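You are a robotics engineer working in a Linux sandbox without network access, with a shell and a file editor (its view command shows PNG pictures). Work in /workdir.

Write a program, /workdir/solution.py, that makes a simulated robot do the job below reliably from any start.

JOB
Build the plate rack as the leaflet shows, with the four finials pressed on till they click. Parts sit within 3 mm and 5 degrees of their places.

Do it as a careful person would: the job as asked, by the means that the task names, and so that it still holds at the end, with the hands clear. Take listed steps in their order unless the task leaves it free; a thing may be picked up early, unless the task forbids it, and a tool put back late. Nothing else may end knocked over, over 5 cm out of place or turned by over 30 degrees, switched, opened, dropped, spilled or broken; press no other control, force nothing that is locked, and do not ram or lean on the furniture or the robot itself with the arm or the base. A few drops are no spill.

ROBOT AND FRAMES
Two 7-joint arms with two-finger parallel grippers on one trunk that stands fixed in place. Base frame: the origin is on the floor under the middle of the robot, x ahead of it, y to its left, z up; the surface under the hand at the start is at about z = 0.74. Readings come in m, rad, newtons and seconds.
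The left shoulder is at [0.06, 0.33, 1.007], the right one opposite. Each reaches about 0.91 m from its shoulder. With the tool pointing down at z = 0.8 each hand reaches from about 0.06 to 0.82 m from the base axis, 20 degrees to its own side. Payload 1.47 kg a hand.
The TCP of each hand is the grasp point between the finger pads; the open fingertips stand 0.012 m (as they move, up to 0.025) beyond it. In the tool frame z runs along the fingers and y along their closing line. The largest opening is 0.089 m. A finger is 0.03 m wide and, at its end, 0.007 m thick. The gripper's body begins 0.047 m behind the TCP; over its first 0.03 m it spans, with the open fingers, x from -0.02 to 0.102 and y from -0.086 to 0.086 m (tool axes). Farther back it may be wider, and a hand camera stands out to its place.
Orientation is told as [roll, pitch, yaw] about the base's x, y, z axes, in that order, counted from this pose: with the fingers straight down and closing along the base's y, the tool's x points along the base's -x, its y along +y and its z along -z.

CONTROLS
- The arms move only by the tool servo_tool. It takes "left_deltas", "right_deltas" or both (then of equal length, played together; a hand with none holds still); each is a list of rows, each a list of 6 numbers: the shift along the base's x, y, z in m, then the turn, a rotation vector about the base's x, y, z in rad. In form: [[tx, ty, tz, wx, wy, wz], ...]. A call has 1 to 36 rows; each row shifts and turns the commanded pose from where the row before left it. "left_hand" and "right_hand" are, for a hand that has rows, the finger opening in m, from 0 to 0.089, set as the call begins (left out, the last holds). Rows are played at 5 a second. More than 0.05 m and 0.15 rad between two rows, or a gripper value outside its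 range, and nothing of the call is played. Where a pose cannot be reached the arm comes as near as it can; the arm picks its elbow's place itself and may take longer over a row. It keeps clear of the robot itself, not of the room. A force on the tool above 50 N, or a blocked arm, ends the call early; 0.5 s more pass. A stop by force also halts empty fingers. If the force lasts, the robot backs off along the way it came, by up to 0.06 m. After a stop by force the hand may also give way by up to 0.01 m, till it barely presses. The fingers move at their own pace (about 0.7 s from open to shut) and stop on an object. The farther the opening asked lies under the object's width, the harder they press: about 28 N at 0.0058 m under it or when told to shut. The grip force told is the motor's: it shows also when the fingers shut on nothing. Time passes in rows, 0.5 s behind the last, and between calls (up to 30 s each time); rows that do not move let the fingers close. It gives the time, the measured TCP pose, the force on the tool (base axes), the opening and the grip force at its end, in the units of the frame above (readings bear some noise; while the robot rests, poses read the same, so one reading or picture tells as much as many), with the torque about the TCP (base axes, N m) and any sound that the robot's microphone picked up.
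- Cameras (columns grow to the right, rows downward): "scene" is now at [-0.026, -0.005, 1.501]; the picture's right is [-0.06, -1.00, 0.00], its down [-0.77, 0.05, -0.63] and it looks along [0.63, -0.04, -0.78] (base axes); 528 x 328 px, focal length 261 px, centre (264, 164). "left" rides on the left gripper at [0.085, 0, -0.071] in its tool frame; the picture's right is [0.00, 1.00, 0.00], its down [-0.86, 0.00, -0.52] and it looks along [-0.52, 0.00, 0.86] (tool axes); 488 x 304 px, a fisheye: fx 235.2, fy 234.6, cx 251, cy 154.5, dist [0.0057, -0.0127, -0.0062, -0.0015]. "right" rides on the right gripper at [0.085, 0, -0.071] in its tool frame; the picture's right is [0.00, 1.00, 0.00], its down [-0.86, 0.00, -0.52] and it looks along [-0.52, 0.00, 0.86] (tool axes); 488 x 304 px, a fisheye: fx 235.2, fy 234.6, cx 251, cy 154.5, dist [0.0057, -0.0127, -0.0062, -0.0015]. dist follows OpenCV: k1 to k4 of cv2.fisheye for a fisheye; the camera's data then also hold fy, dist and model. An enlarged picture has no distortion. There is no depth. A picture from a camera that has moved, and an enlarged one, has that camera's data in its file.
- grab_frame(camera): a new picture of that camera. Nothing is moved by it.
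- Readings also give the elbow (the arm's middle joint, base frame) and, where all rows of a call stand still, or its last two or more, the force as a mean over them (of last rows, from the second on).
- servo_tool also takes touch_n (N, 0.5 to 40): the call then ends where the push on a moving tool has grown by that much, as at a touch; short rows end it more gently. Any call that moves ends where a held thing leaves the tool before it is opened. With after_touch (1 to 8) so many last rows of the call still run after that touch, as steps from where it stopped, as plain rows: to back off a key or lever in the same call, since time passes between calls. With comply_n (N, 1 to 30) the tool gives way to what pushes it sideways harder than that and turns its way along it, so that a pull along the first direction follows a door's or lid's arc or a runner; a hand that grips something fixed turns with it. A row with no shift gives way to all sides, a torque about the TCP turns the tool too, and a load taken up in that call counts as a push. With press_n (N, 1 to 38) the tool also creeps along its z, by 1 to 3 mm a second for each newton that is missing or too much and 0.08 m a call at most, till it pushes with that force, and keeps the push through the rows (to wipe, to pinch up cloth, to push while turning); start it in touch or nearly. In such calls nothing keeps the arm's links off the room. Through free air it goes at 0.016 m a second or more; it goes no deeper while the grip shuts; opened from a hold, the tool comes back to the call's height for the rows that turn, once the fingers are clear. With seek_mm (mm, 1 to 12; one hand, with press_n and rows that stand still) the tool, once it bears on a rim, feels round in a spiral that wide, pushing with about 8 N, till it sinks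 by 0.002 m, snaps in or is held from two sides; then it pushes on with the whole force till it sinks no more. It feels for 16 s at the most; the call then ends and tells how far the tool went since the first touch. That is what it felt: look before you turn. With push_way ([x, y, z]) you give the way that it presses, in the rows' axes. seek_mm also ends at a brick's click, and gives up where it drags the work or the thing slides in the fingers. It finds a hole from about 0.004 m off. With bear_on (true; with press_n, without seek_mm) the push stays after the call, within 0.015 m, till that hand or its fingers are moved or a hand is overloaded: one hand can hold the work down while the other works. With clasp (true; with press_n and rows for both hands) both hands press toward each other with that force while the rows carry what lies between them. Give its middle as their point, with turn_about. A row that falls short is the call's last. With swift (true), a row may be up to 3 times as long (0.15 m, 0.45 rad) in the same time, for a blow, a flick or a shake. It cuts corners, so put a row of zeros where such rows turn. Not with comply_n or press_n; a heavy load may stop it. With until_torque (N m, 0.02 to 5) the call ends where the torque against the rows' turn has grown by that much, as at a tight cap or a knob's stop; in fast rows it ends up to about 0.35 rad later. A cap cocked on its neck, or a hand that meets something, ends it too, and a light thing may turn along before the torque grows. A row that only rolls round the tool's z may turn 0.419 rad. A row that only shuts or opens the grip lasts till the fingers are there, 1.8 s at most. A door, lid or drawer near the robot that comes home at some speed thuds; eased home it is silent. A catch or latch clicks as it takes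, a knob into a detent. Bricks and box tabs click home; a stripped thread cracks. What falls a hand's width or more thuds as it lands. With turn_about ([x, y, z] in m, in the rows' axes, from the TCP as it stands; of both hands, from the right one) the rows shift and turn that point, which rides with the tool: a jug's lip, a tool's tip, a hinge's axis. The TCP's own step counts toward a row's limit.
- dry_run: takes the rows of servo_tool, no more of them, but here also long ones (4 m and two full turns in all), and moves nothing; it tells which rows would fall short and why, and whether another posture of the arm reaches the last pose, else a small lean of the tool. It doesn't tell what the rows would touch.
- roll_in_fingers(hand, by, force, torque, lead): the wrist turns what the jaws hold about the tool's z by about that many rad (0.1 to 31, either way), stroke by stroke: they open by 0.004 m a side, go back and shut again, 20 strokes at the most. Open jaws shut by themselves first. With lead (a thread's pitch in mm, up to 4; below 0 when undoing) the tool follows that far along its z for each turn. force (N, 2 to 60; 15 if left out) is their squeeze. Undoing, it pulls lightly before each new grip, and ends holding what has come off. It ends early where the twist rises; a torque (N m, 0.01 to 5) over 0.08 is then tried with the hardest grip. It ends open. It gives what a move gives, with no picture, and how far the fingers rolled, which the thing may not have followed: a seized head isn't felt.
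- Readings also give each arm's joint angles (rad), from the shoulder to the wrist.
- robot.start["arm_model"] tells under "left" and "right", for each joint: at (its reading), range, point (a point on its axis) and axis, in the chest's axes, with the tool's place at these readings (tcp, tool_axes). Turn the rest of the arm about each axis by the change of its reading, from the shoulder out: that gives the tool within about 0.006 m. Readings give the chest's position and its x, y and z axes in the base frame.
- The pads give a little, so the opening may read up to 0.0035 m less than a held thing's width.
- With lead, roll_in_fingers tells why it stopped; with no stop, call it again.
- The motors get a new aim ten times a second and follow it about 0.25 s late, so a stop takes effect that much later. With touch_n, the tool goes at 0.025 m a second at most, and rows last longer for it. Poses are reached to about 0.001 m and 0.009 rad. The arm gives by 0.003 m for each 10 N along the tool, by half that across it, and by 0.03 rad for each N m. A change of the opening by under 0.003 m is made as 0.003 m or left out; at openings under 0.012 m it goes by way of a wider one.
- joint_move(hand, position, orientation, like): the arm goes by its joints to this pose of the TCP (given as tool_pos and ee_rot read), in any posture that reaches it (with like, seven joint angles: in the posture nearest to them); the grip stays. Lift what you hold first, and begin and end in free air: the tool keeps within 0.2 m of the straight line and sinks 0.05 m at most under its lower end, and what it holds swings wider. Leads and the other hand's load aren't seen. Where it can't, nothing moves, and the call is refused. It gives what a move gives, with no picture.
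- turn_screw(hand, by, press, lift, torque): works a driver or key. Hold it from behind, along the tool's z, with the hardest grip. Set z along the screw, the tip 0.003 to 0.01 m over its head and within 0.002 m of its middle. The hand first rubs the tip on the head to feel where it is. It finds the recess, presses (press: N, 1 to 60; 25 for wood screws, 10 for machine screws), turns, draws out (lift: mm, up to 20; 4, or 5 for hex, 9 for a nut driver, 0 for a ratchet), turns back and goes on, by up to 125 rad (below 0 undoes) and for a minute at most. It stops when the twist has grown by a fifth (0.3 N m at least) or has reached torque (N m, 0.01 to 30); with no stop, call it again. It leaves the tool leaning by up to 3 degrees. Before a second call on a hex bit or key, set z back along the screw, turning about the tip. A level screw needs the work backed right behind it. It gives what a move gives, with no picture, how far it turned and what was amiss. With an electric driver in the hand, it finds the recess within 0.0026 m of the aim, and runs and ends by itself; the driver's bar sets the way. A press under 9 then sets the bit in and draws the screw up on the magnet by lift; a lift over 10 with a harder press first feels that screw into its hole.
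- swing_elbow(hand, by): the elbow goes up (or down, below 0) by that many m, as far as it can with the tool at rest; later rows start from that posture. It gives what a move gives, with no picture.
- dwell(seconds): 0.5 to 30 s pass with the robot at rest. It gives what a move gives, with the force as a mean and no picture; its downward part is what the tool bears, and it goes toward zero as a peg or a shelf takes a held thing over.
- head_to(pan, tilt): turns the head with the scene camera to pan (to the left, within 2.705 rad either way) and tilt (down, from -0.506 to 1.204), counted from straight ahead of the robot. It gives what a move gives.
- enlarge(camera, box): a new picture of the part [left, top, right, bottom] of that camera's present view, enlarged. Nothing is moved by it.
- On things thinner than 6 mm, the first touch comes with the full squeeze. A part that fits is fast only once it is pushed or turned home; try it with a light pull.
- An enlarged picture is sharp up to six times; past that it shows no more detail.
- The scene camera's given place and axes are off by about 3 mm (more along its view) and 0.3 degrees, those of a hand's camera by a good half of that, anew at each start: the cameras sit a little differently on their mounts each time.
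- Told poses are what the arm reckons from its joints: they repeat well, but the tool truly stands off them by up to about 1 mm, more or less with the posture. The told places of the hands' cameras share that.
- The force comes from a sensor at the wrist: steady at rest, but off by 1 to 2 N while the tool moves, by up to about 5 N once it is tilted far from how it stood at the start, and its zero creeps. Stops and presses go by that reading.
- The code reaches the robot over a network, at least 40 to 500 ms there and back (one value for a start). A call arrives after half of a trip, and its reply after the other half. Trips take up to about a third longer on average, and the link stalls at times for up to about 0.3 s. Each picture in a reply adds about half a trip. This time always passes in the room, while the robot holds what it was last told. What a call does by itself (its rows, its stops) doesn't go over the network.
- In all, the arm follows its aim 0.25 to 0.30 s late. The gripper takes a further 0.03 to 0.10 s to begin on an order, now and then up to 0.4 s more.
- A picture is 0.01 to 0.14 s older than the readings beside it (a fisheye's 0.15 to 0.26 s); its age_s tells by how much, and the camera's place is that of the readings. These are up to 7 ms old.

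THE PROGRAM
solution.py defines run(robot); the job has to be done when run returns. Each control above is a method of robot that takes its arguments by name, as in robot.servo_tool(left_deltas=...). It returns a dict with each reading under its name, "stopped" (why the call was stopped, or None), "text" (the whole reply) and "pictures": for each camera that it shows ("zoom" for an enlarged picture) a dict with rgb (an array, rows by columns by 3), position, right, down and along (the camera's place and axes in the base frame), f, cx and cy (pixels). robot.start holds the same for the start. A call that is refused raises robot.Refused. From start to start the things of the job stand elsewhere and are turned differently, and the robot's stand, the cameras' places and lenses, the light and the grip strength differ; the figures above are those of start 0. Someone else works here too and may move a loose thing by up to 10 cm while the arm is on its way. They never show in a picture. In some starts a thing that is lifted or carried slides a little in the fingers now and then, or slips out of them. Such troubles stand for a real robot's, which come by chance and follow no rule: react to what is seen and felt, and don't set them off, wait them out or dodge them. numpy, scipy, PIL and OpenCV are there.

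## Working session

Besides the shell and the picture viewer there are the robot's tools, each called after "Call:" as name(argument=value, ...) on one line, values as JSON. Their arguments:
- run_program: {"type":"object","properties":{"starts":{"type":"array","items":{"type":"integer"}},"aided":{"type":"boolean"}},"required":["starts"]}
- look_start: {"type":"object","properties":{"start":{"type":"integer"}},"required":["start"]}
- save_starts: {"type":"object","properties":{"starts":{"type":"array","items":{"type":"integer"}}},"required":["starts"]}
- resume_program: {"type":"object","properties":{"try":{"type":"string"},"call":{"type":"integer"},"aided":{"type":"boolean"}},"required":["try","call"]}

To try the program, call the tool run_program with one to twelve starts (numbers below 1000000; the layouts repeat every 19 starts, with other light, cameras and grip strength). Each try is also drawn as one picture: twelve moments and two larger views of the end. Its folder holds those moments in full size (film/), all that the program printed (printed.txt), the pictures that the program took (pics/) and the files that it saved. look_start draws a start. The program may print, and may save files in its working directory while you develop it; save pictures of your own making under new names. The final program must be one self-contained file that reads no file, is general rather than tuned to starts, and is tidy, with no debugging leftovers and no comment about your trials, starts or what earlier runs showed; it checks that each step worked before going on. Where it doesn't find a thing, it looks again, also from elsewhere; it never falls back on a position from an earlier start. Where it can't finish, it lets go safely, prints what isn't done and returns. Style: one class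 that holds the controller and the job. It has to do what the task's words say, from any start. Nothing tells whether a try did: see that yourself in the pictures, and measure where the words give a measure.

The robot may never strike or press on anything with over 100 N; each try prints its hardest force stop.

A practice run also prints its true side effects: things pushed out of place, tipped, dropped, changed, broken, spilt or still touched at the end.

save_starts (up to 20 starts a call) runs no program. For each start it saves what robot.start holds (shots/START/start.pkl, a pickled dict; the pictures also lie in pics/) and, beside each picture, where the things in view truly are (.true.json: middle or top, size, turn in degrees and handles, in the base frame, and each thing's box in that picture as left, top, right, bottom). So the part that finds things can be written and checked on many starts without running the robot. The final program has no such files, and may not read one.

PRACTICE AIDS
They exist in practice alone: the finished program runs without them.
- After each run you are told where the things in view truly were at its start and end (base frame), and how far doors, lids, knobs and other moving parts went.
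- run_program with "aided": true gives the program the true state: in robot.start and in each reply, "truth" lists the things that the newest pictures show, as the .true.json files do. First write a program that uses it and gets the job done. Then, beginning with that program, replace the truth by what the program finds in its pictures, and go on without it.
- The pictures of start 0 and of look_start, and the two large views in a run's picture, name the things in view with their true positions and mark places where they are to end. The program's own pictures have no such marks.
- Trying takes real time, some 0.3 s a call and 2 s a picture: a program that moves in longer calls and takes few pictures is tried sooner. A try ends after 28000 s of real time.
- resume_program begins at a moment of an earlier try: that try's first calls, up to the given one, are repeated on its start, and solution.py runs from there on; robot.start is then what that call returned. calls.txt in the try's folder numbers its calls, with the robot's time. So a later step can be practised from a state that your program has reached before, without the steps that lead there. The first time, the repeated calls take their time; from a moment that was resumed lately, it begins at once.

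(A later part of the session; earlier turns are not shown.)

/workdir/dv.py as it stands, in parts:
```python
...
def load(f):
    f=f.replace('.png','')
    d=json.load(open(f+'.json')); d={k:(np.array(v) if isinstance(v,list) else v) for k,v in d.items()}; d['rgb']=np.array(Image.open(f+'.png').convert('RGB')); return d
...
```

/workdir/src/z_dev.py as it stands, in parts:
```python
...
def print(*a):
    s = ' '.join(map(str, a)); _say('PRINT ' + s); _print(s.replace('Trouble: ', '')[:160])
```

```bash
cd /workdir && sed -n 1,110p src/a_head.py
```

```text
"""Builds the plate rack: posts, rails, dowels, cap strips and finials, in the leaflet's order.

The head camera finds the parts. Their outlines are then fitted in close pictures, before each
grasp, in the hand and against the rack. Every step is felt, checked, and repeated if it failed.
Lengths are in metres. A pose is a 4x4 matrix in the robot's base frame; a part's own frame has
its origin in the middle of its underside, z up and x along its length.
"""
import contextlib
import functools
import itertools
from types import SimpleNamespace

import cv2
import numpy as np
from scipy.spatial.transform import Rotation

TABLE = 0.74
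UP = np.array([0.0, 0.0, 1.0])
SIDE = {'left': 1, 'right': -1}
SHOULDER = {hand: np.array([0.06, 0.33 * side, 1.007]) for hand, side in SIDE.items()}
TOOL_AT_REST = np.diag([-1.0, 1.0, -1.0])
JOINTS_AT_REST = [-0.9, -0.6, 0.0, 2.35, 0.0, 1.4, -0.4]
# Above this height over the table nothing stands, not even a dowel on top of the rack.
HEADROOM = 0.27

# Boards: length, width, thickness, then their holes and the holes' chamfer.
BORE = 0.0067
PITCHES = (-0.125, -0.075, -0.025, 0.025, 0.075, 0.125)
ROWS = (-0.05, 0.05)
BOARDS = {
    'base': ((0.29, 0.144, 0.022), list(itertools.product(PITCHES, ROWS)), 0.002),
    'rail': ((0.29, 0.028, 0.016), [(x, 0.0) for x in PITCHES], 0.0015),
    'strip': ((0.29, 0.028, 0.008), [(-0.125, 0.0), (0.125, 0.0)], 0.0015),
    'holder': ((0.19, 0.15, 0.026), [], 0.0),
    'batten': ((0.226, 0.016, 0.012), [], 0.0),
    'leaflet': ((0.44, 0.01, 0.31), [], 0.0),
}
# Turned parts: radius and height along the profile, from the foot up.
TURNED = {kind: np.array(profile) / 1000 for kind, profile in {
    'dowel': [(4.85, 0), (6.35, 1.5), (6.35, 113.5), (4.85, 115)],
    'post': [(4.85, 0), (6.35, 1.5), (6.35, 14), (12, 14), (12, 33), (9.35, 38), (11.2, 56.5),
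             (9.35, 75), (12, 80), (12, 99), (6.35, 99), (6.35, 130.5), (4.85, 132)],
    'finial': [(11.2, 0), (11.2, 10), (12.3, 14.5), (11.5, 21), (7.4, 27), (0.5, 30)],
}.items()}
# The same as stacks of cylinders (radius, from, to), for clearance and for what hides what.
STACKS = {
    'dowel': [(0.00635, 0.0, 0.115)],
    'post': [(0.00635, 0.0, 0.132), (0.012, 0.014, 0.033), (0.01, 0.033, 0.08),
             (0.012, 0.08, 0.099)],
    'finial': [(0.011, 0.0, 0.022), (0.0075, 0.022, 0.027)],
}
WIDTH = {'post': 0.0127, 'dowel': 0.0127, 'finial': 0.0246, 'rail': 0.028, 'strip': 0.028}
THINNEST = {'post': 0.008, 'dowel': 0.00635, 'finial': 0.01, 'rail': 0.008, 'strip': 0.004}
REVERSIBLE = ('dowel', 'rail', 'strip')
# Where a turned part can be gripped from the side: height, width, cost, angles to its axis.
SIDE_GRIPS = {
    'dowel': [(level, 0.0127, cost, (0.8, 1.1, 1.3, 1.57)) for level, cost in
              ((0.095, 0.0), (0.07, 0.1), (0.045, 0.2))],
    'post': [(0.116, 0.0127, 0.0, (0.8, 1.1, 1.3, 1.57)), (0.086, 0.024, 0.2, (1.1, 1.3, 1.57)),
             (0.022, 0.024, 0.4, (1.57, 2.0))],
    'finial': [(0.0145, 0.0246, 0.0, (1.15, 1.57, 2.0))],
}

COLOUR = {'base': 'wood', 'post': 'wood', 'rail': 'wood', 'dowel': 'wood', 'strip': 'walnut',
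          'finial': 'walnut', 'holder': 'orange', 'batten': 'orange', 'leaflet': 'paper'}
TOW_OPENING = 0.043

# Where each part belongs, in the base's frame, in the leaflet's order.
SLOTS = {
    'post': [(x, y, 0.008) for x in (-0.125, 0.125) for y in ROWS],
    'rail': [(0.0, y, 0.107) for y in ROWS],
    'dowel': [(x, y, 0.008) for x in PITCHES[1:-1] for y in ROWS],
    'strip': [(0.0, y, 0.123) for y in ROWS],
    'finial': [(x, y, 0.131) for x in (-0.125, 0.125) for y in ROWS],
}
# How far above its place a part first meets the rack.
ENTRY = {'post': 0.014, 'rail': 0.033, 'dowel': 0.115, 'strip': 0.017, 'finial': 0.009}
# Where the pegs wait, in the holder's frame.
POCKETS = [(kind, (x, y, z)) for kind, y, z in
           (('dowel', -0.048, 0.006), ('dowel', 0.0, 0.006), ('post', 0.048, 0.012))
           for x in (0.069, 0.023, -0.023, -0.069)]

# How far a camera may sit from its told place (shift, turn): as mounted, and once measured.
MOUNT_DOUBT = {'scene': np.array([3, 3, 6, 5, 5, 5]) / 1000,
               'left': np.array([2, 2, 3, 3, 3, 3]) / 1000,
               'right': np.array([2, 2, 3, 3, 3, 3]) / 1000}
MOUNT_PLAY = {camera: np.array([0.6, 0.6, 0.6, 1, 1, 1]) / 1000 for camera in MOUNT_DOUBT}
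FIXED = 1e-5
# Doubts about a hold: its slide and swing, the rack's shift, and the share of outline to be found.
SURE_HOLD = (0.0015, 0.025, 0.0015, 0.5)
SHOWN_HOLD = (0.0015, 0.06, 0.0015, 0.65)
SLID_HOLD = (0.006, 0.15, 0.006, 0.5)
KNOWN_HOLDS = [(0.0003, 0.001, shift, 0.0) for shift in (0.0015, 0.006)]

# The map of the table: rows along x, columns along y.
CELL = 0.002
MAP_X, MAP_Y = np.arange(0.15, 1.1, CELL), np.arange(-0.8, 0.8, CELL)


def turn(vector):
    """Rotation matrix of a rotation vector."""
    return Rotation.from_rotvec(vector).as_matrix()


def pose(position=(0, 0, 0), rotation=None):
    matrix = np.eye(4)
    matrix[:3, 3] = position
    if rotation is not None:
        matrix[:3, :3] = rotation
    return matrix
```

```bash
cd /workdir && sed -n 110,504p src/a_head.py
```

```text
    return matrix


def squared(frame):
    """The pose with rounding errors taken out of its axes."""
    return pose(frame[:3, 3], Rotation.from_matrix(frame[:3, :3]).as_matrix())


def upright(position, yaw=0.0):
    return pose(position, turn(yaw * UP))


def inverse(frame):
    return np.linalg.inv(frame)


def apply(frame, points):
    return np.asarray(points) @ frame[:3, :3].T + frame[:3, 3]


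def twist(step):
    """The pose given by six numbers: a shift and a rotation vector."""
    return pose(step[:3], turn(step[3:]))


def untwist(frame):
    return np.r_[frame[:3, 3], Rotation.from_matrix(frame[:3, :3]).as_rotvec()]


def yaw_of(frame):
    return np.arctan2(frame[1, 0], frame[0, 0])


def lean_of(frame):
    return np.arccos(np.clip(frame[2, 2], -1, 1))


def roll_of(frame):
    return wrap(np.arctan2(frame[2, 1], frame[2, 2]), np.pi)


def wrap(angle, period=2 * np.pi):
    return (angle + period / 2) % period - period / 2


def length(vectors):
    return np.linalg.norm(vectors, axis=-1)


def unit(vectors):
    return vectors / length(vectors)[..., None]


def spread(start, stop, step):
    """Evenly spaced values about a step apart, half a step in from both ends."""
    count = max(1, round(abs(stop - start) / step))
    return start + (stop - start) * (np.arange(count) + 0.5) / count


def apart(first, second):
    """How much two poses differ; a radian counts as a tenth of a metre."""
    return length(untwist(inverse(first) @ second) * (1, 1, 1, 0.1, 0.1, 0.1))


def raised(frame, height):
    return pose(height * UP) @ frame


def off_kilter(thing):
    """Whether a part lies on its side or leans far."""
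    return abs(roll_of(thing.pose)) > 1.15 if thing.kind in BOARDS else lean_of(thing.pose) > 0.3


def thing_at(kind, frame, state='loose'):
    """A thing in the model, with the extra room that it needs and the drag that it has shown."""
    return SimpleNamespace(kind=kind, pose=frame, state=state, slot=None, margin=0.0, drag=30.0)


def tool_axes(heading, tilt=0.0):
    """Fingers down and leaning by tilt toward the heading, on whose side the camera rides."""
    return turn(heading * UP) @ turn([0, -tilt, 0]) @ np.diag([1.0, -1.0, -1.0])


def heading_of(tool):
    return np.arctan2(tool[0, 1], -tool[1, 1])


def between(start, goal, pace):
    """Tool poses from start to goal, turning the way that keeps the wrist within its range."""
    headings = heading_of(start), heading_of(goal)
    first, last = (turn(-h * UP) @ end[:3, :3] for h, end in zip(headings, (start, goal)))
    tilt = Rotation.from_matrix(last @ first.T).as_rotvec()
    swing, shift = headings[1] - headings[0], goal[:3, 3] - start[:3, 3]
    count = int(np.ceil(max(length(shift) / pace, (abs(swing) + length(tilt)) / 0.13, 1)))
    return [pose(start[:3, 3] + share * shift,
                 turn((headings[0] + share * swing) * UP) @ turn(share * tilt) @ first)
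            for share in np.arange(1, count + 1) / count]


def fingertip(opening):
    """How far the fingertips stand beyond the grasp point."""
    return np.interp(opening, (0, 0.013, 0.028, 0.04, 0.06, 0.089),
                     (0.0243, 0.0252, 0.0252, 0.0243, 0.0212, 0.0122))


def hand_solids(tool, opening):
    """The fingers in three steps each, the gripper's body and knuckles, its plug and its camera."""
    tip, gap, knuckle = fingertip(opening), opening / 2, 0.052 + 0.44 * opening
    steps = (0.007, tip - 0.009, tip), (0.012, tip - 0.04, tip - 0.009), (0.02, -0.047, tip - 0.04)
    spans = [((-0.015, 0.015), (side * gap, side * (gap + thick)), (back, front))
             for thick, back, front in steps for side in (1, -1)]
    spans += [((-0.024, 0.024), (-0.052, 0.052), (-0.08, -0.047)),
              ((-0.008, 0.008), (-knuckle, knuckle), (-0.077, -0.038)),
              ((-0.038, 0.038), (-0.052, 0.052), (-0.25, -0.08)),
              ((-0.057, -0.03), (-0.016, 0.016), (-0.117, -0.082)),
              ((0.03, 0.104), (-0.016, 0.016), (-0.125, -0.06))]
    return [(tool @ pose(np.mean(span, 1)), np.ptp(span, axis=1) / 2, False) for span in spans]


def wrist_of(hand, tool):
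    """Where the arm's wrist is, which stands off the tool's axis on the shoulder's side."""
    axis = tool[:3, 2]
    outward = unit((tool[:3, 3] - 0.247 * axis - SHOULDER[hand]) * (1, 1, 0)) + 0.2 * UP
    return tool[:3, 3] - 0.247 * axis - 0.076 * unit(outward - (outward @ axis) * axis)


def stretch(hand, tool):
    """How far the wrist is from the shoulder; the arm is straight at 0.649."""
    axis = tool[:3, 2]
    arm = tool[:3, 3] - 0.247 * axis - SHOULDER[hand]
    return np.hypot(arm @ axis, length(arm - (arm @ axis) * axis) - 0.076)


def bearing(hand, frame):
    away = frame[:3, 3] - SHOULDER[hand]
    return np.arctan2(away[1], away[0])


def reachable(hand, tool):
    """Whether the arm takes the tool there, clear of the trunk and of the other arm at rest."""
    if not (0.2 < stretch(hand, tool) < 0.636 and tool[2, 2] < -0.1 and abs(heading_of(tool)) < 2.6
            and abs(heading_of(tool) - bearing(hand, tool)) < 2.0):
        return False
    wrist = wrist_of(hand, tool)
    return (SIDE[hand] * tool[1, 3] > 0.05 - 0.7 * tool[0, 3]
            and (wrist[0] > 0.17 or SIDE[hand] * wrist[1] > 0.45))


def grips(kind):
    """Ways to hold a part: the tool's pose in its frame, the width held, and how unhandy it is.

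    The usual ones come from above; the others are for parts that lie on their sides.
    """
    def hold(axes, point, cost, across=0.0, width=WIDTH[kind], usual=False):
        return SimpleNamespace(pose=pose(point - axes @ (across, 0, fingertip(width)), axes),
                               width=width, cost=cost + (not usual), usual=usual)

    if kind in BOARDS:
        thick = BOARDS[kind][0][2]
        ways = [(tilt, along, 1.5 * tilt + 3 * abs(along + 0.03) + 6 * max(abs(along) - 0.06, 0))
                for tilt in (0, 0.25, 0.45) for along in np.arange(-0.12, 0.121, 0.015)]
        levels = {'rail': ((0.003, 0),), 'strip': ((-0.002, 0), (0.001, 0.15))}[kind]
        return ([hold(tool_axes(0, tilt), (along, 0, level + 0.012 * np.sin(tilt)), cost + extra,
                      usual=-0.1 < along < 0.08) for tilt, along, cost in ways for level, extra in levels]
                + [hold(turn([-np.pi / 2, 0, 0]) @ tool_axes(0, tilt), (along, 0.012 * np.sin(tilt), thick / 2),
                        cost, width=thick) for tilt, along, cost in ways])
    if kind == 'finial':
        above = [hold(tool_axes(0, tilt), (0.007 * np.sin(tilt), 0, 0.0145 - 0.007 * np.cos(tilt)),
                      tilt, -0.007 * tilt, usual=True) for tilt in (0, 0.2, 0.4, 0.6, 0.8)]
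    else:
        level, across = {'post': (0.111, -0.005), 'dowel': (0.106, -0.007)}[kind]
        above = [hold(tool_axes(0, tilt), (0, 0, level), abs(tilt - 0.35), across, usual=True)
                 for tilt in (0.35, 0.5, 0.65, 0.2)]
    radius = TURNED[kind][:, 0].max()
    return above + [hold(tool_axes(0, side * tilt), (side * (radius - air - 0.015 * abs(np.cos(tilt))), 0, level),
                         cost + 150 * air + 0.3 * abs(tilt - 1.1) + 0.2 * (side < 0), width=width)
                    for level, width, cost, tilts in SIDE_GRIPS[kind] for tilt in tilts
                    for side in (1, -1) for air in (0.0005, 0.002)]


def twins(kind, frame, heading):
    """The poses at which a part looks just the same; one of them faces the heading."""
    if kind in BOARDS:
        spins = (0, np.pi)
    else:
        toward = frame[:3, :3].T @ (turn(heading * UP)[:, 0] if abs(frame[2, 2]) > 0.95 else -UP)
        spins = np.arctan2(toward[1], toward[0]) + np.arange(16) * np.pi / 8
    spun = [frame @ upright((0, 0, 0), spin) for spin in spins]
    return spun + [twin @ flip_of(kind) for twin in spun if kind in REVERSIBLE and frame[2, 2] < 0.8]


def skin(solid, step):
    """Points all over a solid's surface."""
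    frame, half, is_round = solid
    axes = [np.linspace(-h, h, 2 + int(2 * h / step)) for h in half]
    if is_round:
        return apply(frame, [(half[0] * np.cos(a), half[0] * np.sin(a), z)
                             for a in np.arange(8) * np.pi / 4 for z in axes[2]])
    grid = np.stack(np.meshgrid(*axes), -1).reshape(-1, 3)
    return apply(frame, grid[(abs(grid) > half - 1e-9).any(1)])


def solids(kind, frame):
    """A part as boxes and cylinders: (pose of the middle, half sizes, is it round)."""
    if kind in BOARDS:
        half = np.array(BOARDS[kind][0]) / 2
        return [(frame @ pose(half * UP), half, False)]
    return [(frame @ pose((low + high) / 2 * UP), np.array([r, r, (high - low) / 2]), True)
            for r, low, high in STACKS[kind]]


@functools.lru_cache(500)
def boxed(kind, pose_bytes):
    """A part's solids, and the lowest and highest corners of upright boxes round them."""
    bodies = solids(kind, np.frombuffer(pose_bytes).reshape(4, 4))
    middles = np.array([frame[:3, 3] for frame, _, _ in bodies])
    extents = np.array([abs(frame[:3, :3]) @ half for frame, half, _ in bodies])
    return bodies, middles - extents, middles + extents


def middle_of(kind):
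    """The middle of a part, in its own frame."""
    return UP * (BOARDS[kind][0][2] if kind in BOARDS else TURNED[kind][-1, 1]) / 2


def half_length(kind):
    return BOARDS[kind][0][0] / 2 if kind in BOARDS else middle_of(kind)[2]


def axis_of(part):
    return part.pose[:3, 0 if part.kind in BOARDS else 2]


def spine(kind, frame):
    """Points along a part's length, from its middle."""
    return np.linspace(-1, 1, 15)[:, None] * half_length(kind) * frame[:3, 0 if kind in BOARDS else 2]


def centre_of(thing):
    return apply(thing.pose, middle_of(thing.kind))


def about_middle(kind, rotation):
    """Turns a part about its own middle."""
    return pose(middle_of(kind), rotation) @ pose(-middle_of(kind))


def about_point(point, yaw):
    """Turns things about the upright line through a point."""
    return upright(point, yaw) @ pose(-point)


def flip_of(kind):
    return about_middle(kind, turn([np.pi, 0, 0]))


def lowest(kind, frame):
    """The height of a part's lowest point."""
    if kind in BOARDS:
        return corners(solids(kind, frame)[0])[:, 2].min()
    return frame[2, 3] + (TURNED[kind] @ (-np.sin(lean_of(frame)), frame[2, 2])).min()


def corners(solid):
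    frame, half, is_round = solid
    if is_round:
        ring = [(np.cos(a), np.sin(a)) for a in np.arange(8) * np.pi / 4]
    else:
        ring = [(1, 1), (1, -1), (-1, -1), (-1, 1)]
    return apply(frame, half * [(x, y, z) for x, y in ring for z in (-1, 1)])


def distance(points, solid):
    """Signed distance of points from a solid."""
    frame, half, is_round = solid
    local = (points - frame[:3, 3]) @ frame[:3, :3]
    over = abs(local) - half
    if is_round:
        over = np.stack([length(local[..., :2]) - half[0], over[..., 2]], -1)
    return length(np.maximum(over, 0)) + np.minimum(over.max(-1), 0)


def crossing(points, eye, solid, grow=0.0):
    """The share of the way from each point to the eye at which it leaves a solid, or zero."""
    frame, half, is_round = solid
    half = half + grow
    start = (points - frame[:3, 3]) @ frame[:3, :3]
    ray = (eye - points) @ frame[:3, :3] + 1e-12
    ends = np.stack([(-half - start) / ray, (half - start) / ray])
    enter, leave = ends.min(0).max(-1), ends.max(0).min(-1)
    if is_round:
        square = (ray[..., :2] ** 2).sum(-1)
        middle = -(start[..., :2] * ray[..., :2]).sum(-1) / square
        chord = middle ** 2 - ((start[..., :2] ** 2).sum(-1) - half[0] ** 2) / square
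        chord = np.sign(chord) * np.sqrt(abs(chord))
        enter, leave = np.maximum(enter, middle - chord), np.minimum(leave, middle + chord)
    return leave * ((leave > enter) & (enter < 1) & (leave > 0))


def hidden(points, eye, solid, grow):
    """Which points the solid, grown by that much, hides from the eye."""
    return crossing(points, eye, solid, grow) * length(eye - points) > 3 * max(grow, 0)


def turned_outline(profile, eye, step):
    """Points and tangents of the silhouette of a profile turned about z."""
    run = np.diff(np.r_[[(0, profile[0, 1])], profile, [(0, profile[-1, 1])]], axis=0)
    off_axis, bearing = length(eye[:2]), np.arctan2(eye[1], eye[0])
    points, tangents = [], []
    for k, (r, z) in enumerate(profile):
        angle = spread(0, 2 * np.pi, step / r)
        facing = [rise * (off_axis * np.cos(angle - bearing) - r) - out * (eye[2] - z) > 0
                  for out, rise in run[k:k + 2]]
        convex = run[k, 0] * run[k + 1, 1] > run[k, 1] * run[k + 1, 0]
        for a in angle[(facing[0] != facing[1]) & convex]:
            points.append((r * np.cos(a), r * np.sin(a), z))
            tangents.append((-np.sin(a), np.cos(a), 0))
        out, rise = run[k + 1]
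        if rise > step and abs(r + out / rise * (eye[2] - z)) < off_axis:
            limb = np.arccos((r + out / rise * (eye[2] - z)) / off_axis)
            for a in (bearing - limb, bearing + limb):
                radial = np.array([np.cos(a), np.sin(a), 0])
                for share in spread(0, 1, step / rise):
                    points.append((r + share * out) * radial + (z + share * rise) * UP)
                    tangents.append((out * radial + rise * UP) / np.hypot(out, rise))
    return points, tangents


def board_outline(kind, eye, step):
    """Points and tangents of a board's visible edges and of the rims of its holes."""
    size, holes, chamfer = BOARDS[kind]
    half = np.array(size) / 2
    from_middle = eye - half * UP
    points, tangents = [], []
    for axis, signs in itertools.product(range(3), itertools.product((-1, 1), repeat=2)):
        across = [k for k in range(3) if k != axis]
        if (from_middle[across] * signs > half[across]).any():
            for along in spread(-half[axis], half[axis], 2 * step):
                points.append(np.insert(half[across] * signs, axis, along) + half * UP)
                tangents.append(np.eye(3)[axis])
    face = np.sign(from_middle[2])
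    for hole, a in itertools.product(holes, spread(0, 2 * np.pi, min(step / BORE, 0.5))):
        radial = np.array([np.cos(a), np.sin(a), 0])
        sight = from_middle - (*hole, face * half[2])
        if sight @ radial < face * sight[2]:
            rim = BORE * radial + face * (half[2] - chamfer) * UP
        else:
            rim = (BORE + chamfer) * radial + face * half[2] * UP
        points.append(rim + (*hole, half[2]))
        tangents.append((-radial[1], radial[0], 0))
    return points, tangents


def outline(kind, frame, eye, step):
    """Where a part at that pose shows edges to the eye: points and tangents."""
    eye = apply(inverse(frame), eye)
    if kind in BOARDS:
        points, tangents = board_outline(kind, eye, step)
    else:
        points, tangents = turned_outline(TURNED[kind], eye, step)
    return (apply(frame, np.reshape(points, (-1, 3))),
            np.reshape(tangents, (-1, 3)) @ frame[:3, :3].T)


def cell_of(points):
    """The rows and columns of the table's map at which points lie."""
    cells = np.round((points[..., :2] - (MAP_X[0], MAP_Y[0])) / CELL).astype(int)
    return np.clip(cells[..., 0], 0, len(MAP_X) - 1), np.clip(cells[..., 1], 0, len(MAP_Y) - 1)


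def project(view, points):
    """Pixels of points in an undistorted picture, and their depths."""
    local = (points - view.pose[:3, 3]) @ view.pose[:3, :3]
    depth = np.maximum(local[..., 2], 1e-3)
    return view.f * local[..., :2] / depth[..., None] + view.centre, depth


def pixel_motion(view, points, frame):
    """How the points' pixels move with a small twist of a frame that carries them: N x 2 x 6."""
    local = (points - view.pose[:3, 3]) @ view.pose[:3, :3]
    axes = view.pose[:3, :3].T
    slope = axes[:2] - local[:, :2, None] / local[:, 2, None, None] * axes[2]
    slope = slope @ frame[:3, :3] * (view.f / local[:, 2, None, None])
    lever = apply(inverse(frame), points)
    return np.concatenate([slope, np.cross(lever[:, None], slope)], 2)


def sample(image, pixels):
    pixels = pixels.astype(np.float32)
    return cv2.remap(image, pixels[..., 0], pixels[..., 1], cv2.INTER_LINEAR,
                     borderMode=cv2.BORDER_REPLICATE)


def blur(image, sigma):
    return cv2.GaussianBlur(image, (0, 0), sigma)
```

```bash
cd /workdir && cat mkres.py; echo ------; cat hv.py; echo -----; ls pics data | head -40; cat src/b_ctrl.py
```

```text
# mkres.py state.pkl [code] : dev solution that resumes from a pickled controller state
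import sys,base64,zlib,subprocess
subprocess.run(['python3','build.py','dev'],check=True)
b=base64.b64encode(zlib.compress(open(sys.argv[1],'rb').read())).decode()
code=sys.argv[2] if len(sys.argv)>2 else 'S.assemble()'
open('solution.py','a').write(f'''
def _run(robot):
    import base64, zlib
    st = _pk.loads(zlib.decompress(base64.b64decode("{b}")))
    S = RackBuilder(SimpleNamespace(start=dict(st['now'], pictures=st['lens'])))
    S.__dict__.update(st); S.robot = robot
    {code}
''')
------
import sys,pickle,numpy as np,cv2
import solution as L
ims=[]
for n in sys.argv[1:]:
    v,tool,o=pickle.load(open(f'runs/020_start0/{n}.pkl','rb')); s=1.5
    im=cv2.resize(np.clip(v.rgb,0,255).astype(np.uint8)[...,::-1],None,fx=s,fy=s,interpolation=cv2.INTER_CUBIC).copy()
    for fr,half,_ in L.hand_solids(tool,o):
        c=((L.project(v,L.corners((fr,half,False)))[0]+.5)*s).astype(int).reshape(4,2,2)
        for k in range(4):
            for a,b in((c[k,0],c[k,1]),(c[k,0],c[k-1,0]),(c[k,1],c[k-1,1])): cv2.line(im,tuple(map(int,a)),tuple(map(int,b)),(0,0,255),1,cv2.LINE_AA)
    ims.append(im)
cv2.imwrite('m.png',np.vstack([np.hstack(ims[k:k+2]) for k in range(0,len(ims),2)]))
-----
data:
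s0
s1
s10
s11
s12
s13
s14
s15
s16
s17
s18
s2
s3
s4
s5
s6
s7
s8
s9
stray0.0.pkl
stray0.1.pkl
stray0.2.pkl
stray0.3.pkl
stray0.4.pkl
stray0.5.pkl
stray1.0.pkl
stray1.1.pkl
stray1.2.pkl
stray1.3.pkl
stray1.4.pkl
stray1.5.pkl
stray1.6.pkl
stray10.0.pkl
stray10.1.pkl
stray10.2.pkl
stray10.3.pkl
stray10.4.pkl
stray10.5.pkl
stray10.6.pkl


class RackBuilder:
    """Drives both arms and the cameras, keeps a model of the table, and does the job."""

    def __init__(self, robot):
        self.robot = robot
        self.troubles = (RuntimeError, ValueError, robot.Refused)
        self.now = dict(robot.start)
        self.lens = dict(robot.start['pictures'])
        self.aim = {hand: self.tool(hand) for hand in SIDE}
        self.eye = {hand: inverse(self.tool(hand)) @ self.told_pose(self.lens[hand]) for hand in SIDE}
        self.mount = {camera: np.zeros(6) for camera in MOUNT_DOUBT}
        self.palette = {}
        self.random = np.random.default_rng(0)
        self.table = TABLE
        self.table_edge = 0.0
        self.table_top = None
        self.bare = None
        self.top = None
        self.last_seen = {}
        self.lost = set()
        self.unrest = 0.0
        self.shunned = []
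        self.skins = {}
        self.site = None
        self.things = []
        self.base = None
        self.held = None
        self.clicked = False
        self.working = None

    # ------------------------------------------------------------------ moving

    def call(self, control, **arguments):
        reply = getattr(self.robot, control)(**arguments)
        self.now.update(reply)
        self.clicked |= any(sound in reply['text'] for sound in ('snap', 'click'))
        return reply

    def tool(self, hand):
        """The measured pose of a hand's grasp point."""
        axes = Rotation.from_euler('xyz', self.now[hand + '_ee_rot']).as_matrix() @ TOOL_AT_REST
        return pose(self.now[hand + '_tool_pos'], axes)

    def opening(self, hand):
        return self.now[hand + '_opening']

    def holds(self, hand):
        return self.held is not None and self.held.hand == hand

    def force(self, hand):
        return np.array(self.now[hand + '_ft_force'])

    def move(self, hand, *legs, grip=None, rest=0, **options):
        """Plays legs of (goal, step length). Returns why it stopped early, if it did."""
        path = [self.aim[hand]]
        for goal, pace in legs:
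            path += between(path[-1], goal, pace)
        path += [path[-1]] * rest
        if grip is not None:
            options[hand + '_hand'] = float(grip)
        for first in range(0, len(path) - 1, 36):
            poses = path[first:first + 37]
            rows = [[*(b[:3, 3] - a[:3, 3]), *untwist(pose((0, 0, 0), b[:3, :3] @ a[:3, :3].T))[3:]]
                    for a, b in zip(poses, poses[1:])]
            reply = self.call('servo_tool', **{hand + '_deltas': np.array(rows).tolist()}, **options)
            self.aim[hand] = poses[-1].copy()
            if reply['stopped']:
                self.stop_on(hand, poses)
            self.carry(hand)
            if reply['stopped']:
                return reply['stopped']
        return None

    def stop_on(self, hand, poses):
        """Takes the place where the tool was stopped on its way as the commanded pose."""
        tool = self.tool(hand)
        way = [step for a, b in zip(poses, poses[1:]) for step in between(a, b, 0.0003)]
        nearest = min(way, key=lambda step: apart(tool, step))
        self.aim[hand] = nearest if length(nearest[:3, 3] - tool[:3, 3]) < 0.003 else tool

    def carry(self, hand):
        """Keeps a held part with its hand in the model, and notices when it is gone."""
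        if not self.holds(hand):
            return
        self.held.pose = self.tool(hand) @ self.held.grip
        if self.opening(hand) < self.held.width / 2 or 'left the tool' in str(self.now['stopped']):
            part, self.held = self.held, None
            self.forget(part)
            raise RuntimeError(f'a {part.kind} slipped out of the fingers')

    def glide(self, hand, *goals, pace=0.04, grip=None):
        """Moves through free air, comes to rest, and checks that the tool got there."""
        for _ in range(3):
            stopped = self.move(hand, *[(goal, pace) for goal in goals], grip=grip, rest=2)
            if stopped and 'left the tool' not in stopped:
                raise RuntimeError(f'the {hand} arm was stopped: {stopped}')
            miss = untwist(inverse(goals[-1]) @ self.tool(hand))
            if length(miss[:3]) < 0.0016 and length(miss[3:]) < 0.015:
                return
            if not stopped:
                goals = goals[-1:]
            self.aim[hand] = self.tool(hand)
        self.shunned.append((hand, goals[-1]))
        raise RuntimeError(f'the {hand} hand did not reach its place')

    def feel(self, hand, *legs, force=4.0):
        """Moves until the tool is pushed back with that force. Returns the way still to go."""
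        self.move(hand, *legs, touch_n=force)
        return length(legs[-1][0][:3, 3] - self.tool(hand)[:3, 3])

    def set_grip(self, hand, opening):
        self.move(hand, grip=opening, rest=1)
        if opening > 0 and abs(self.opening(hand) - opening) > 0.003:
            self.move(hand, rest=3)

    def let_go(self, hand, opening):
        part, self.held = self.held, None
        part.state = 'loose'
        self.set_grip(hand, opening)

    @staticmethod
    def rest_pose(hand):
        return pose((0.25, 0.56 * SIDE[hand], 1.05), tool_axes(0.5 * SIDE[hand]))

    def unfold(self, hand):
        """Swings an arm to its side, elbow up and camera outward, if the robot finds a way."""
        for shift in (0, 0, 0), (0.1, 0, 0.08), (0.05, 0.1 * SIDE[hand], 0.15):
            rest = pose(shift) @ self.rest_pose(hand)
            angles = Rotation.from_matrix(rest[:3, :3] @ TOOL_AT_REST).as_euler('xyz')
            with contextlib.suppress(self.robot.Refused):
                self.call('joint_move', hand=hand, position=rest[:3, 3].tolist(),
                          orientation=angles.tolist(), like=JOINTS_AT_REST)
                break
        self.aim[hand] = self.tool(hand)
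        self.carry(hand)

    def is_wound(self, hand):
        """Whether the upper arm has rolled far, as it does in time over many moves."""
        return abs(self.now[hand + '_joint angles'][2]) > 1.0

    def use(self, hand):
        """Gives the table to one hand, or to none. An idle or wound arm goes to its side."""
        last = self.working
        if last is not None and (last != hand or (self.held is None and self.is_wound(last))):
            rest = self.rest_pose(last)
            self.move(last, *[(step, 0.04) for step in self.route(last, rest)], rest=2)
            if self.is_wound(last) or apart(self.tool(last), rest) > 0.01:
                self.unfold(last)
        self.working = hand

    # ------------------------------------------------------------------ taking pictures

    @staticmethod
    def told_pose(picture):
        axes = np.array([picture['right'], picture['down'], picture['along']], float).T
        return squared(pose(picture['position'], axes))

    def hand_screens(self, camera):
        """The parts of the robot that can stand in a camera's way."""
        screens = []
        for hand in SIDE:
            tool = self.tool(hand)
            own = hand_solids(tool, self.opening(hand))
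            wrist, elbow = wrist_of(hand, tool), np.array(self.now[hand + '_elbow'])
            wrist_ball = (tool @ pose(-0.25 * UP), np.array([0.06, 0.06, 0.06]), True)
            axes = Rotation.align_vectors([elbow - wrist], [UP])[0].as_matrix()
            forearm = (pose((wrist + elbow) / 2, axes),
                       np.array([0.08, 0.08, length(elbow - wrist) / 2 + 0.05]), True)
            knuckles = [(tool @ pose((0, s * (0.025 + self.opening(hand) / 2), -0.035)),
                         np.array([0.02, 0.022, 0.025]), False) for s in (1, -1)]
            screens += knuckles + (own[:8] if camera == hand else own + [wrist_ball, forearm])
        return screens

    def look(self, camera, points):
        """An enlarged picture that takes in these points."""
        lens = self.lens[camera]
        size = np.array(lens['rgb'].shape[1::-1])
        eye = self.tool(camera) @ self.eye[camera] if camera in SIDE else self.told_pose(lens)
        local = apply(inverse(eye), points)
        off_axis = length(local[:, :2]) + 1e-9
        if camera in SIDE:
            scale, shape = np.arctan2(off_axis, local[:, 2]) / off_axis, np.ones(2)
        else:
            scale, shape = 1 / local[:, 2], size / size[1]
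        pixels = np.clip(lens['f'] * local[:, :2] * scale[:, None] + (lens['cx'], lens['cy']), 0, size)
        half = shape * np.clip((np.ptp(pixels, axis=0) / shape).max() / 2 + 5, 32, size[1] / 2)
        middle = np.clip((pixels.min(0) + pixels.max(0)) / 2, half, size - half)
        box = np.round(np.r_[middle - half, middle + half]).astype(int).tolist()
        return self.view_of(camera, self.robot.enlarge(camera=camera, box=box)['pictures']['zoom'])

    def look_at(self, camera, things, margin=0.01):
        points = np.concatenate([corners((frame, half + margin, is_round)) for thing in things
                                 for frame, half, is_round in solids(thing.kind, thing.pose)])
        return self.look(camera, points)
```

```bash
cd /workdir
ls runs/020_start0/*.pkl runs/023*/ | head -30; ls runs/026_start114/st*.pkl | tail -5; tail -3 runs/026_start114/calls.txt; cat shots/0/pics/*scene*.true.json 2>/dev/null | python3 -c "import json,sys; d=json.load(sys.stdin); print([t['name'] for t in (d if isinstance(d,list) else d.get('things',[]))])"
```

```text
runs/020_start0/a33.pkl
runs/020_start0/a89.pkl
runs/020_start0/b33.pkl
runs/020_start0/b89.pkl
runs/020_start0/c33.pkl
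runs/020_start0/c89.pkl

runs/023_start64/:
calls.txt
film.png
printed.txt
solution.py
runs/026_start114/st939.pkl
runs/026_start114/st956.pkl
runs/026_start114/st973.pkl
runs/026_start114/st993.pkl
runs/026_start114/st997.pkl
1130 1622.5 s enlarge
1131 1628.7 s servo_tool
1132 1632.6 s joint_move
['plate rack base', 'corner post', 'corner post', 'corner post', 'corner post', 'dowel', 'dowel', 'dowel', 'dowel', 'dowel', 'dowel', 'dowel', 'dowel', 'drilled top rail', 'walnut cap strip', 'drilled top rail']
```

```bash
cd /workdir && python3 hv.py a33 b33 c33 c89 && python3 -c "
from PIL import Image; print(Image.open('m.png').size)"; ls runs/026_start114/st*.pkl | sed 's/.*st//; s/.pkl//' | sort -n | tail -8 | xargs; grep -n "snap\|^add_part\|^recover" runs/026_start114/trace.txt | tail -22
```

```text
(1584, 984)
1042 1050 1059 1079 1088 1095 1102 1109
1334:add_part dowel t=1180
1451:add_part strip t=1278
1477:add_part strip t=1306
1499:add_part strip t=1329
1522:add_part finial t=1351
1541:    SOUND heard: snap
1549:add_part finial t=1381
1557:recover  t=1394
1567:add_part finial t=1404
1627:    SOUND heard: snap
1635:add_part finial t=1478
1651:recover  t=1502
1660:add_part finial t=1509
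1752:recover  t=1569
1762:add_part finial t=1579
1772:recover  t=1579
1780:add_part finial t=1579
1790:recover  t=1579
1798:add_part finial t=1579
1810:recover  t=1579
1818:add_part finial t=1579
1838:    SOUND heard: snap
```

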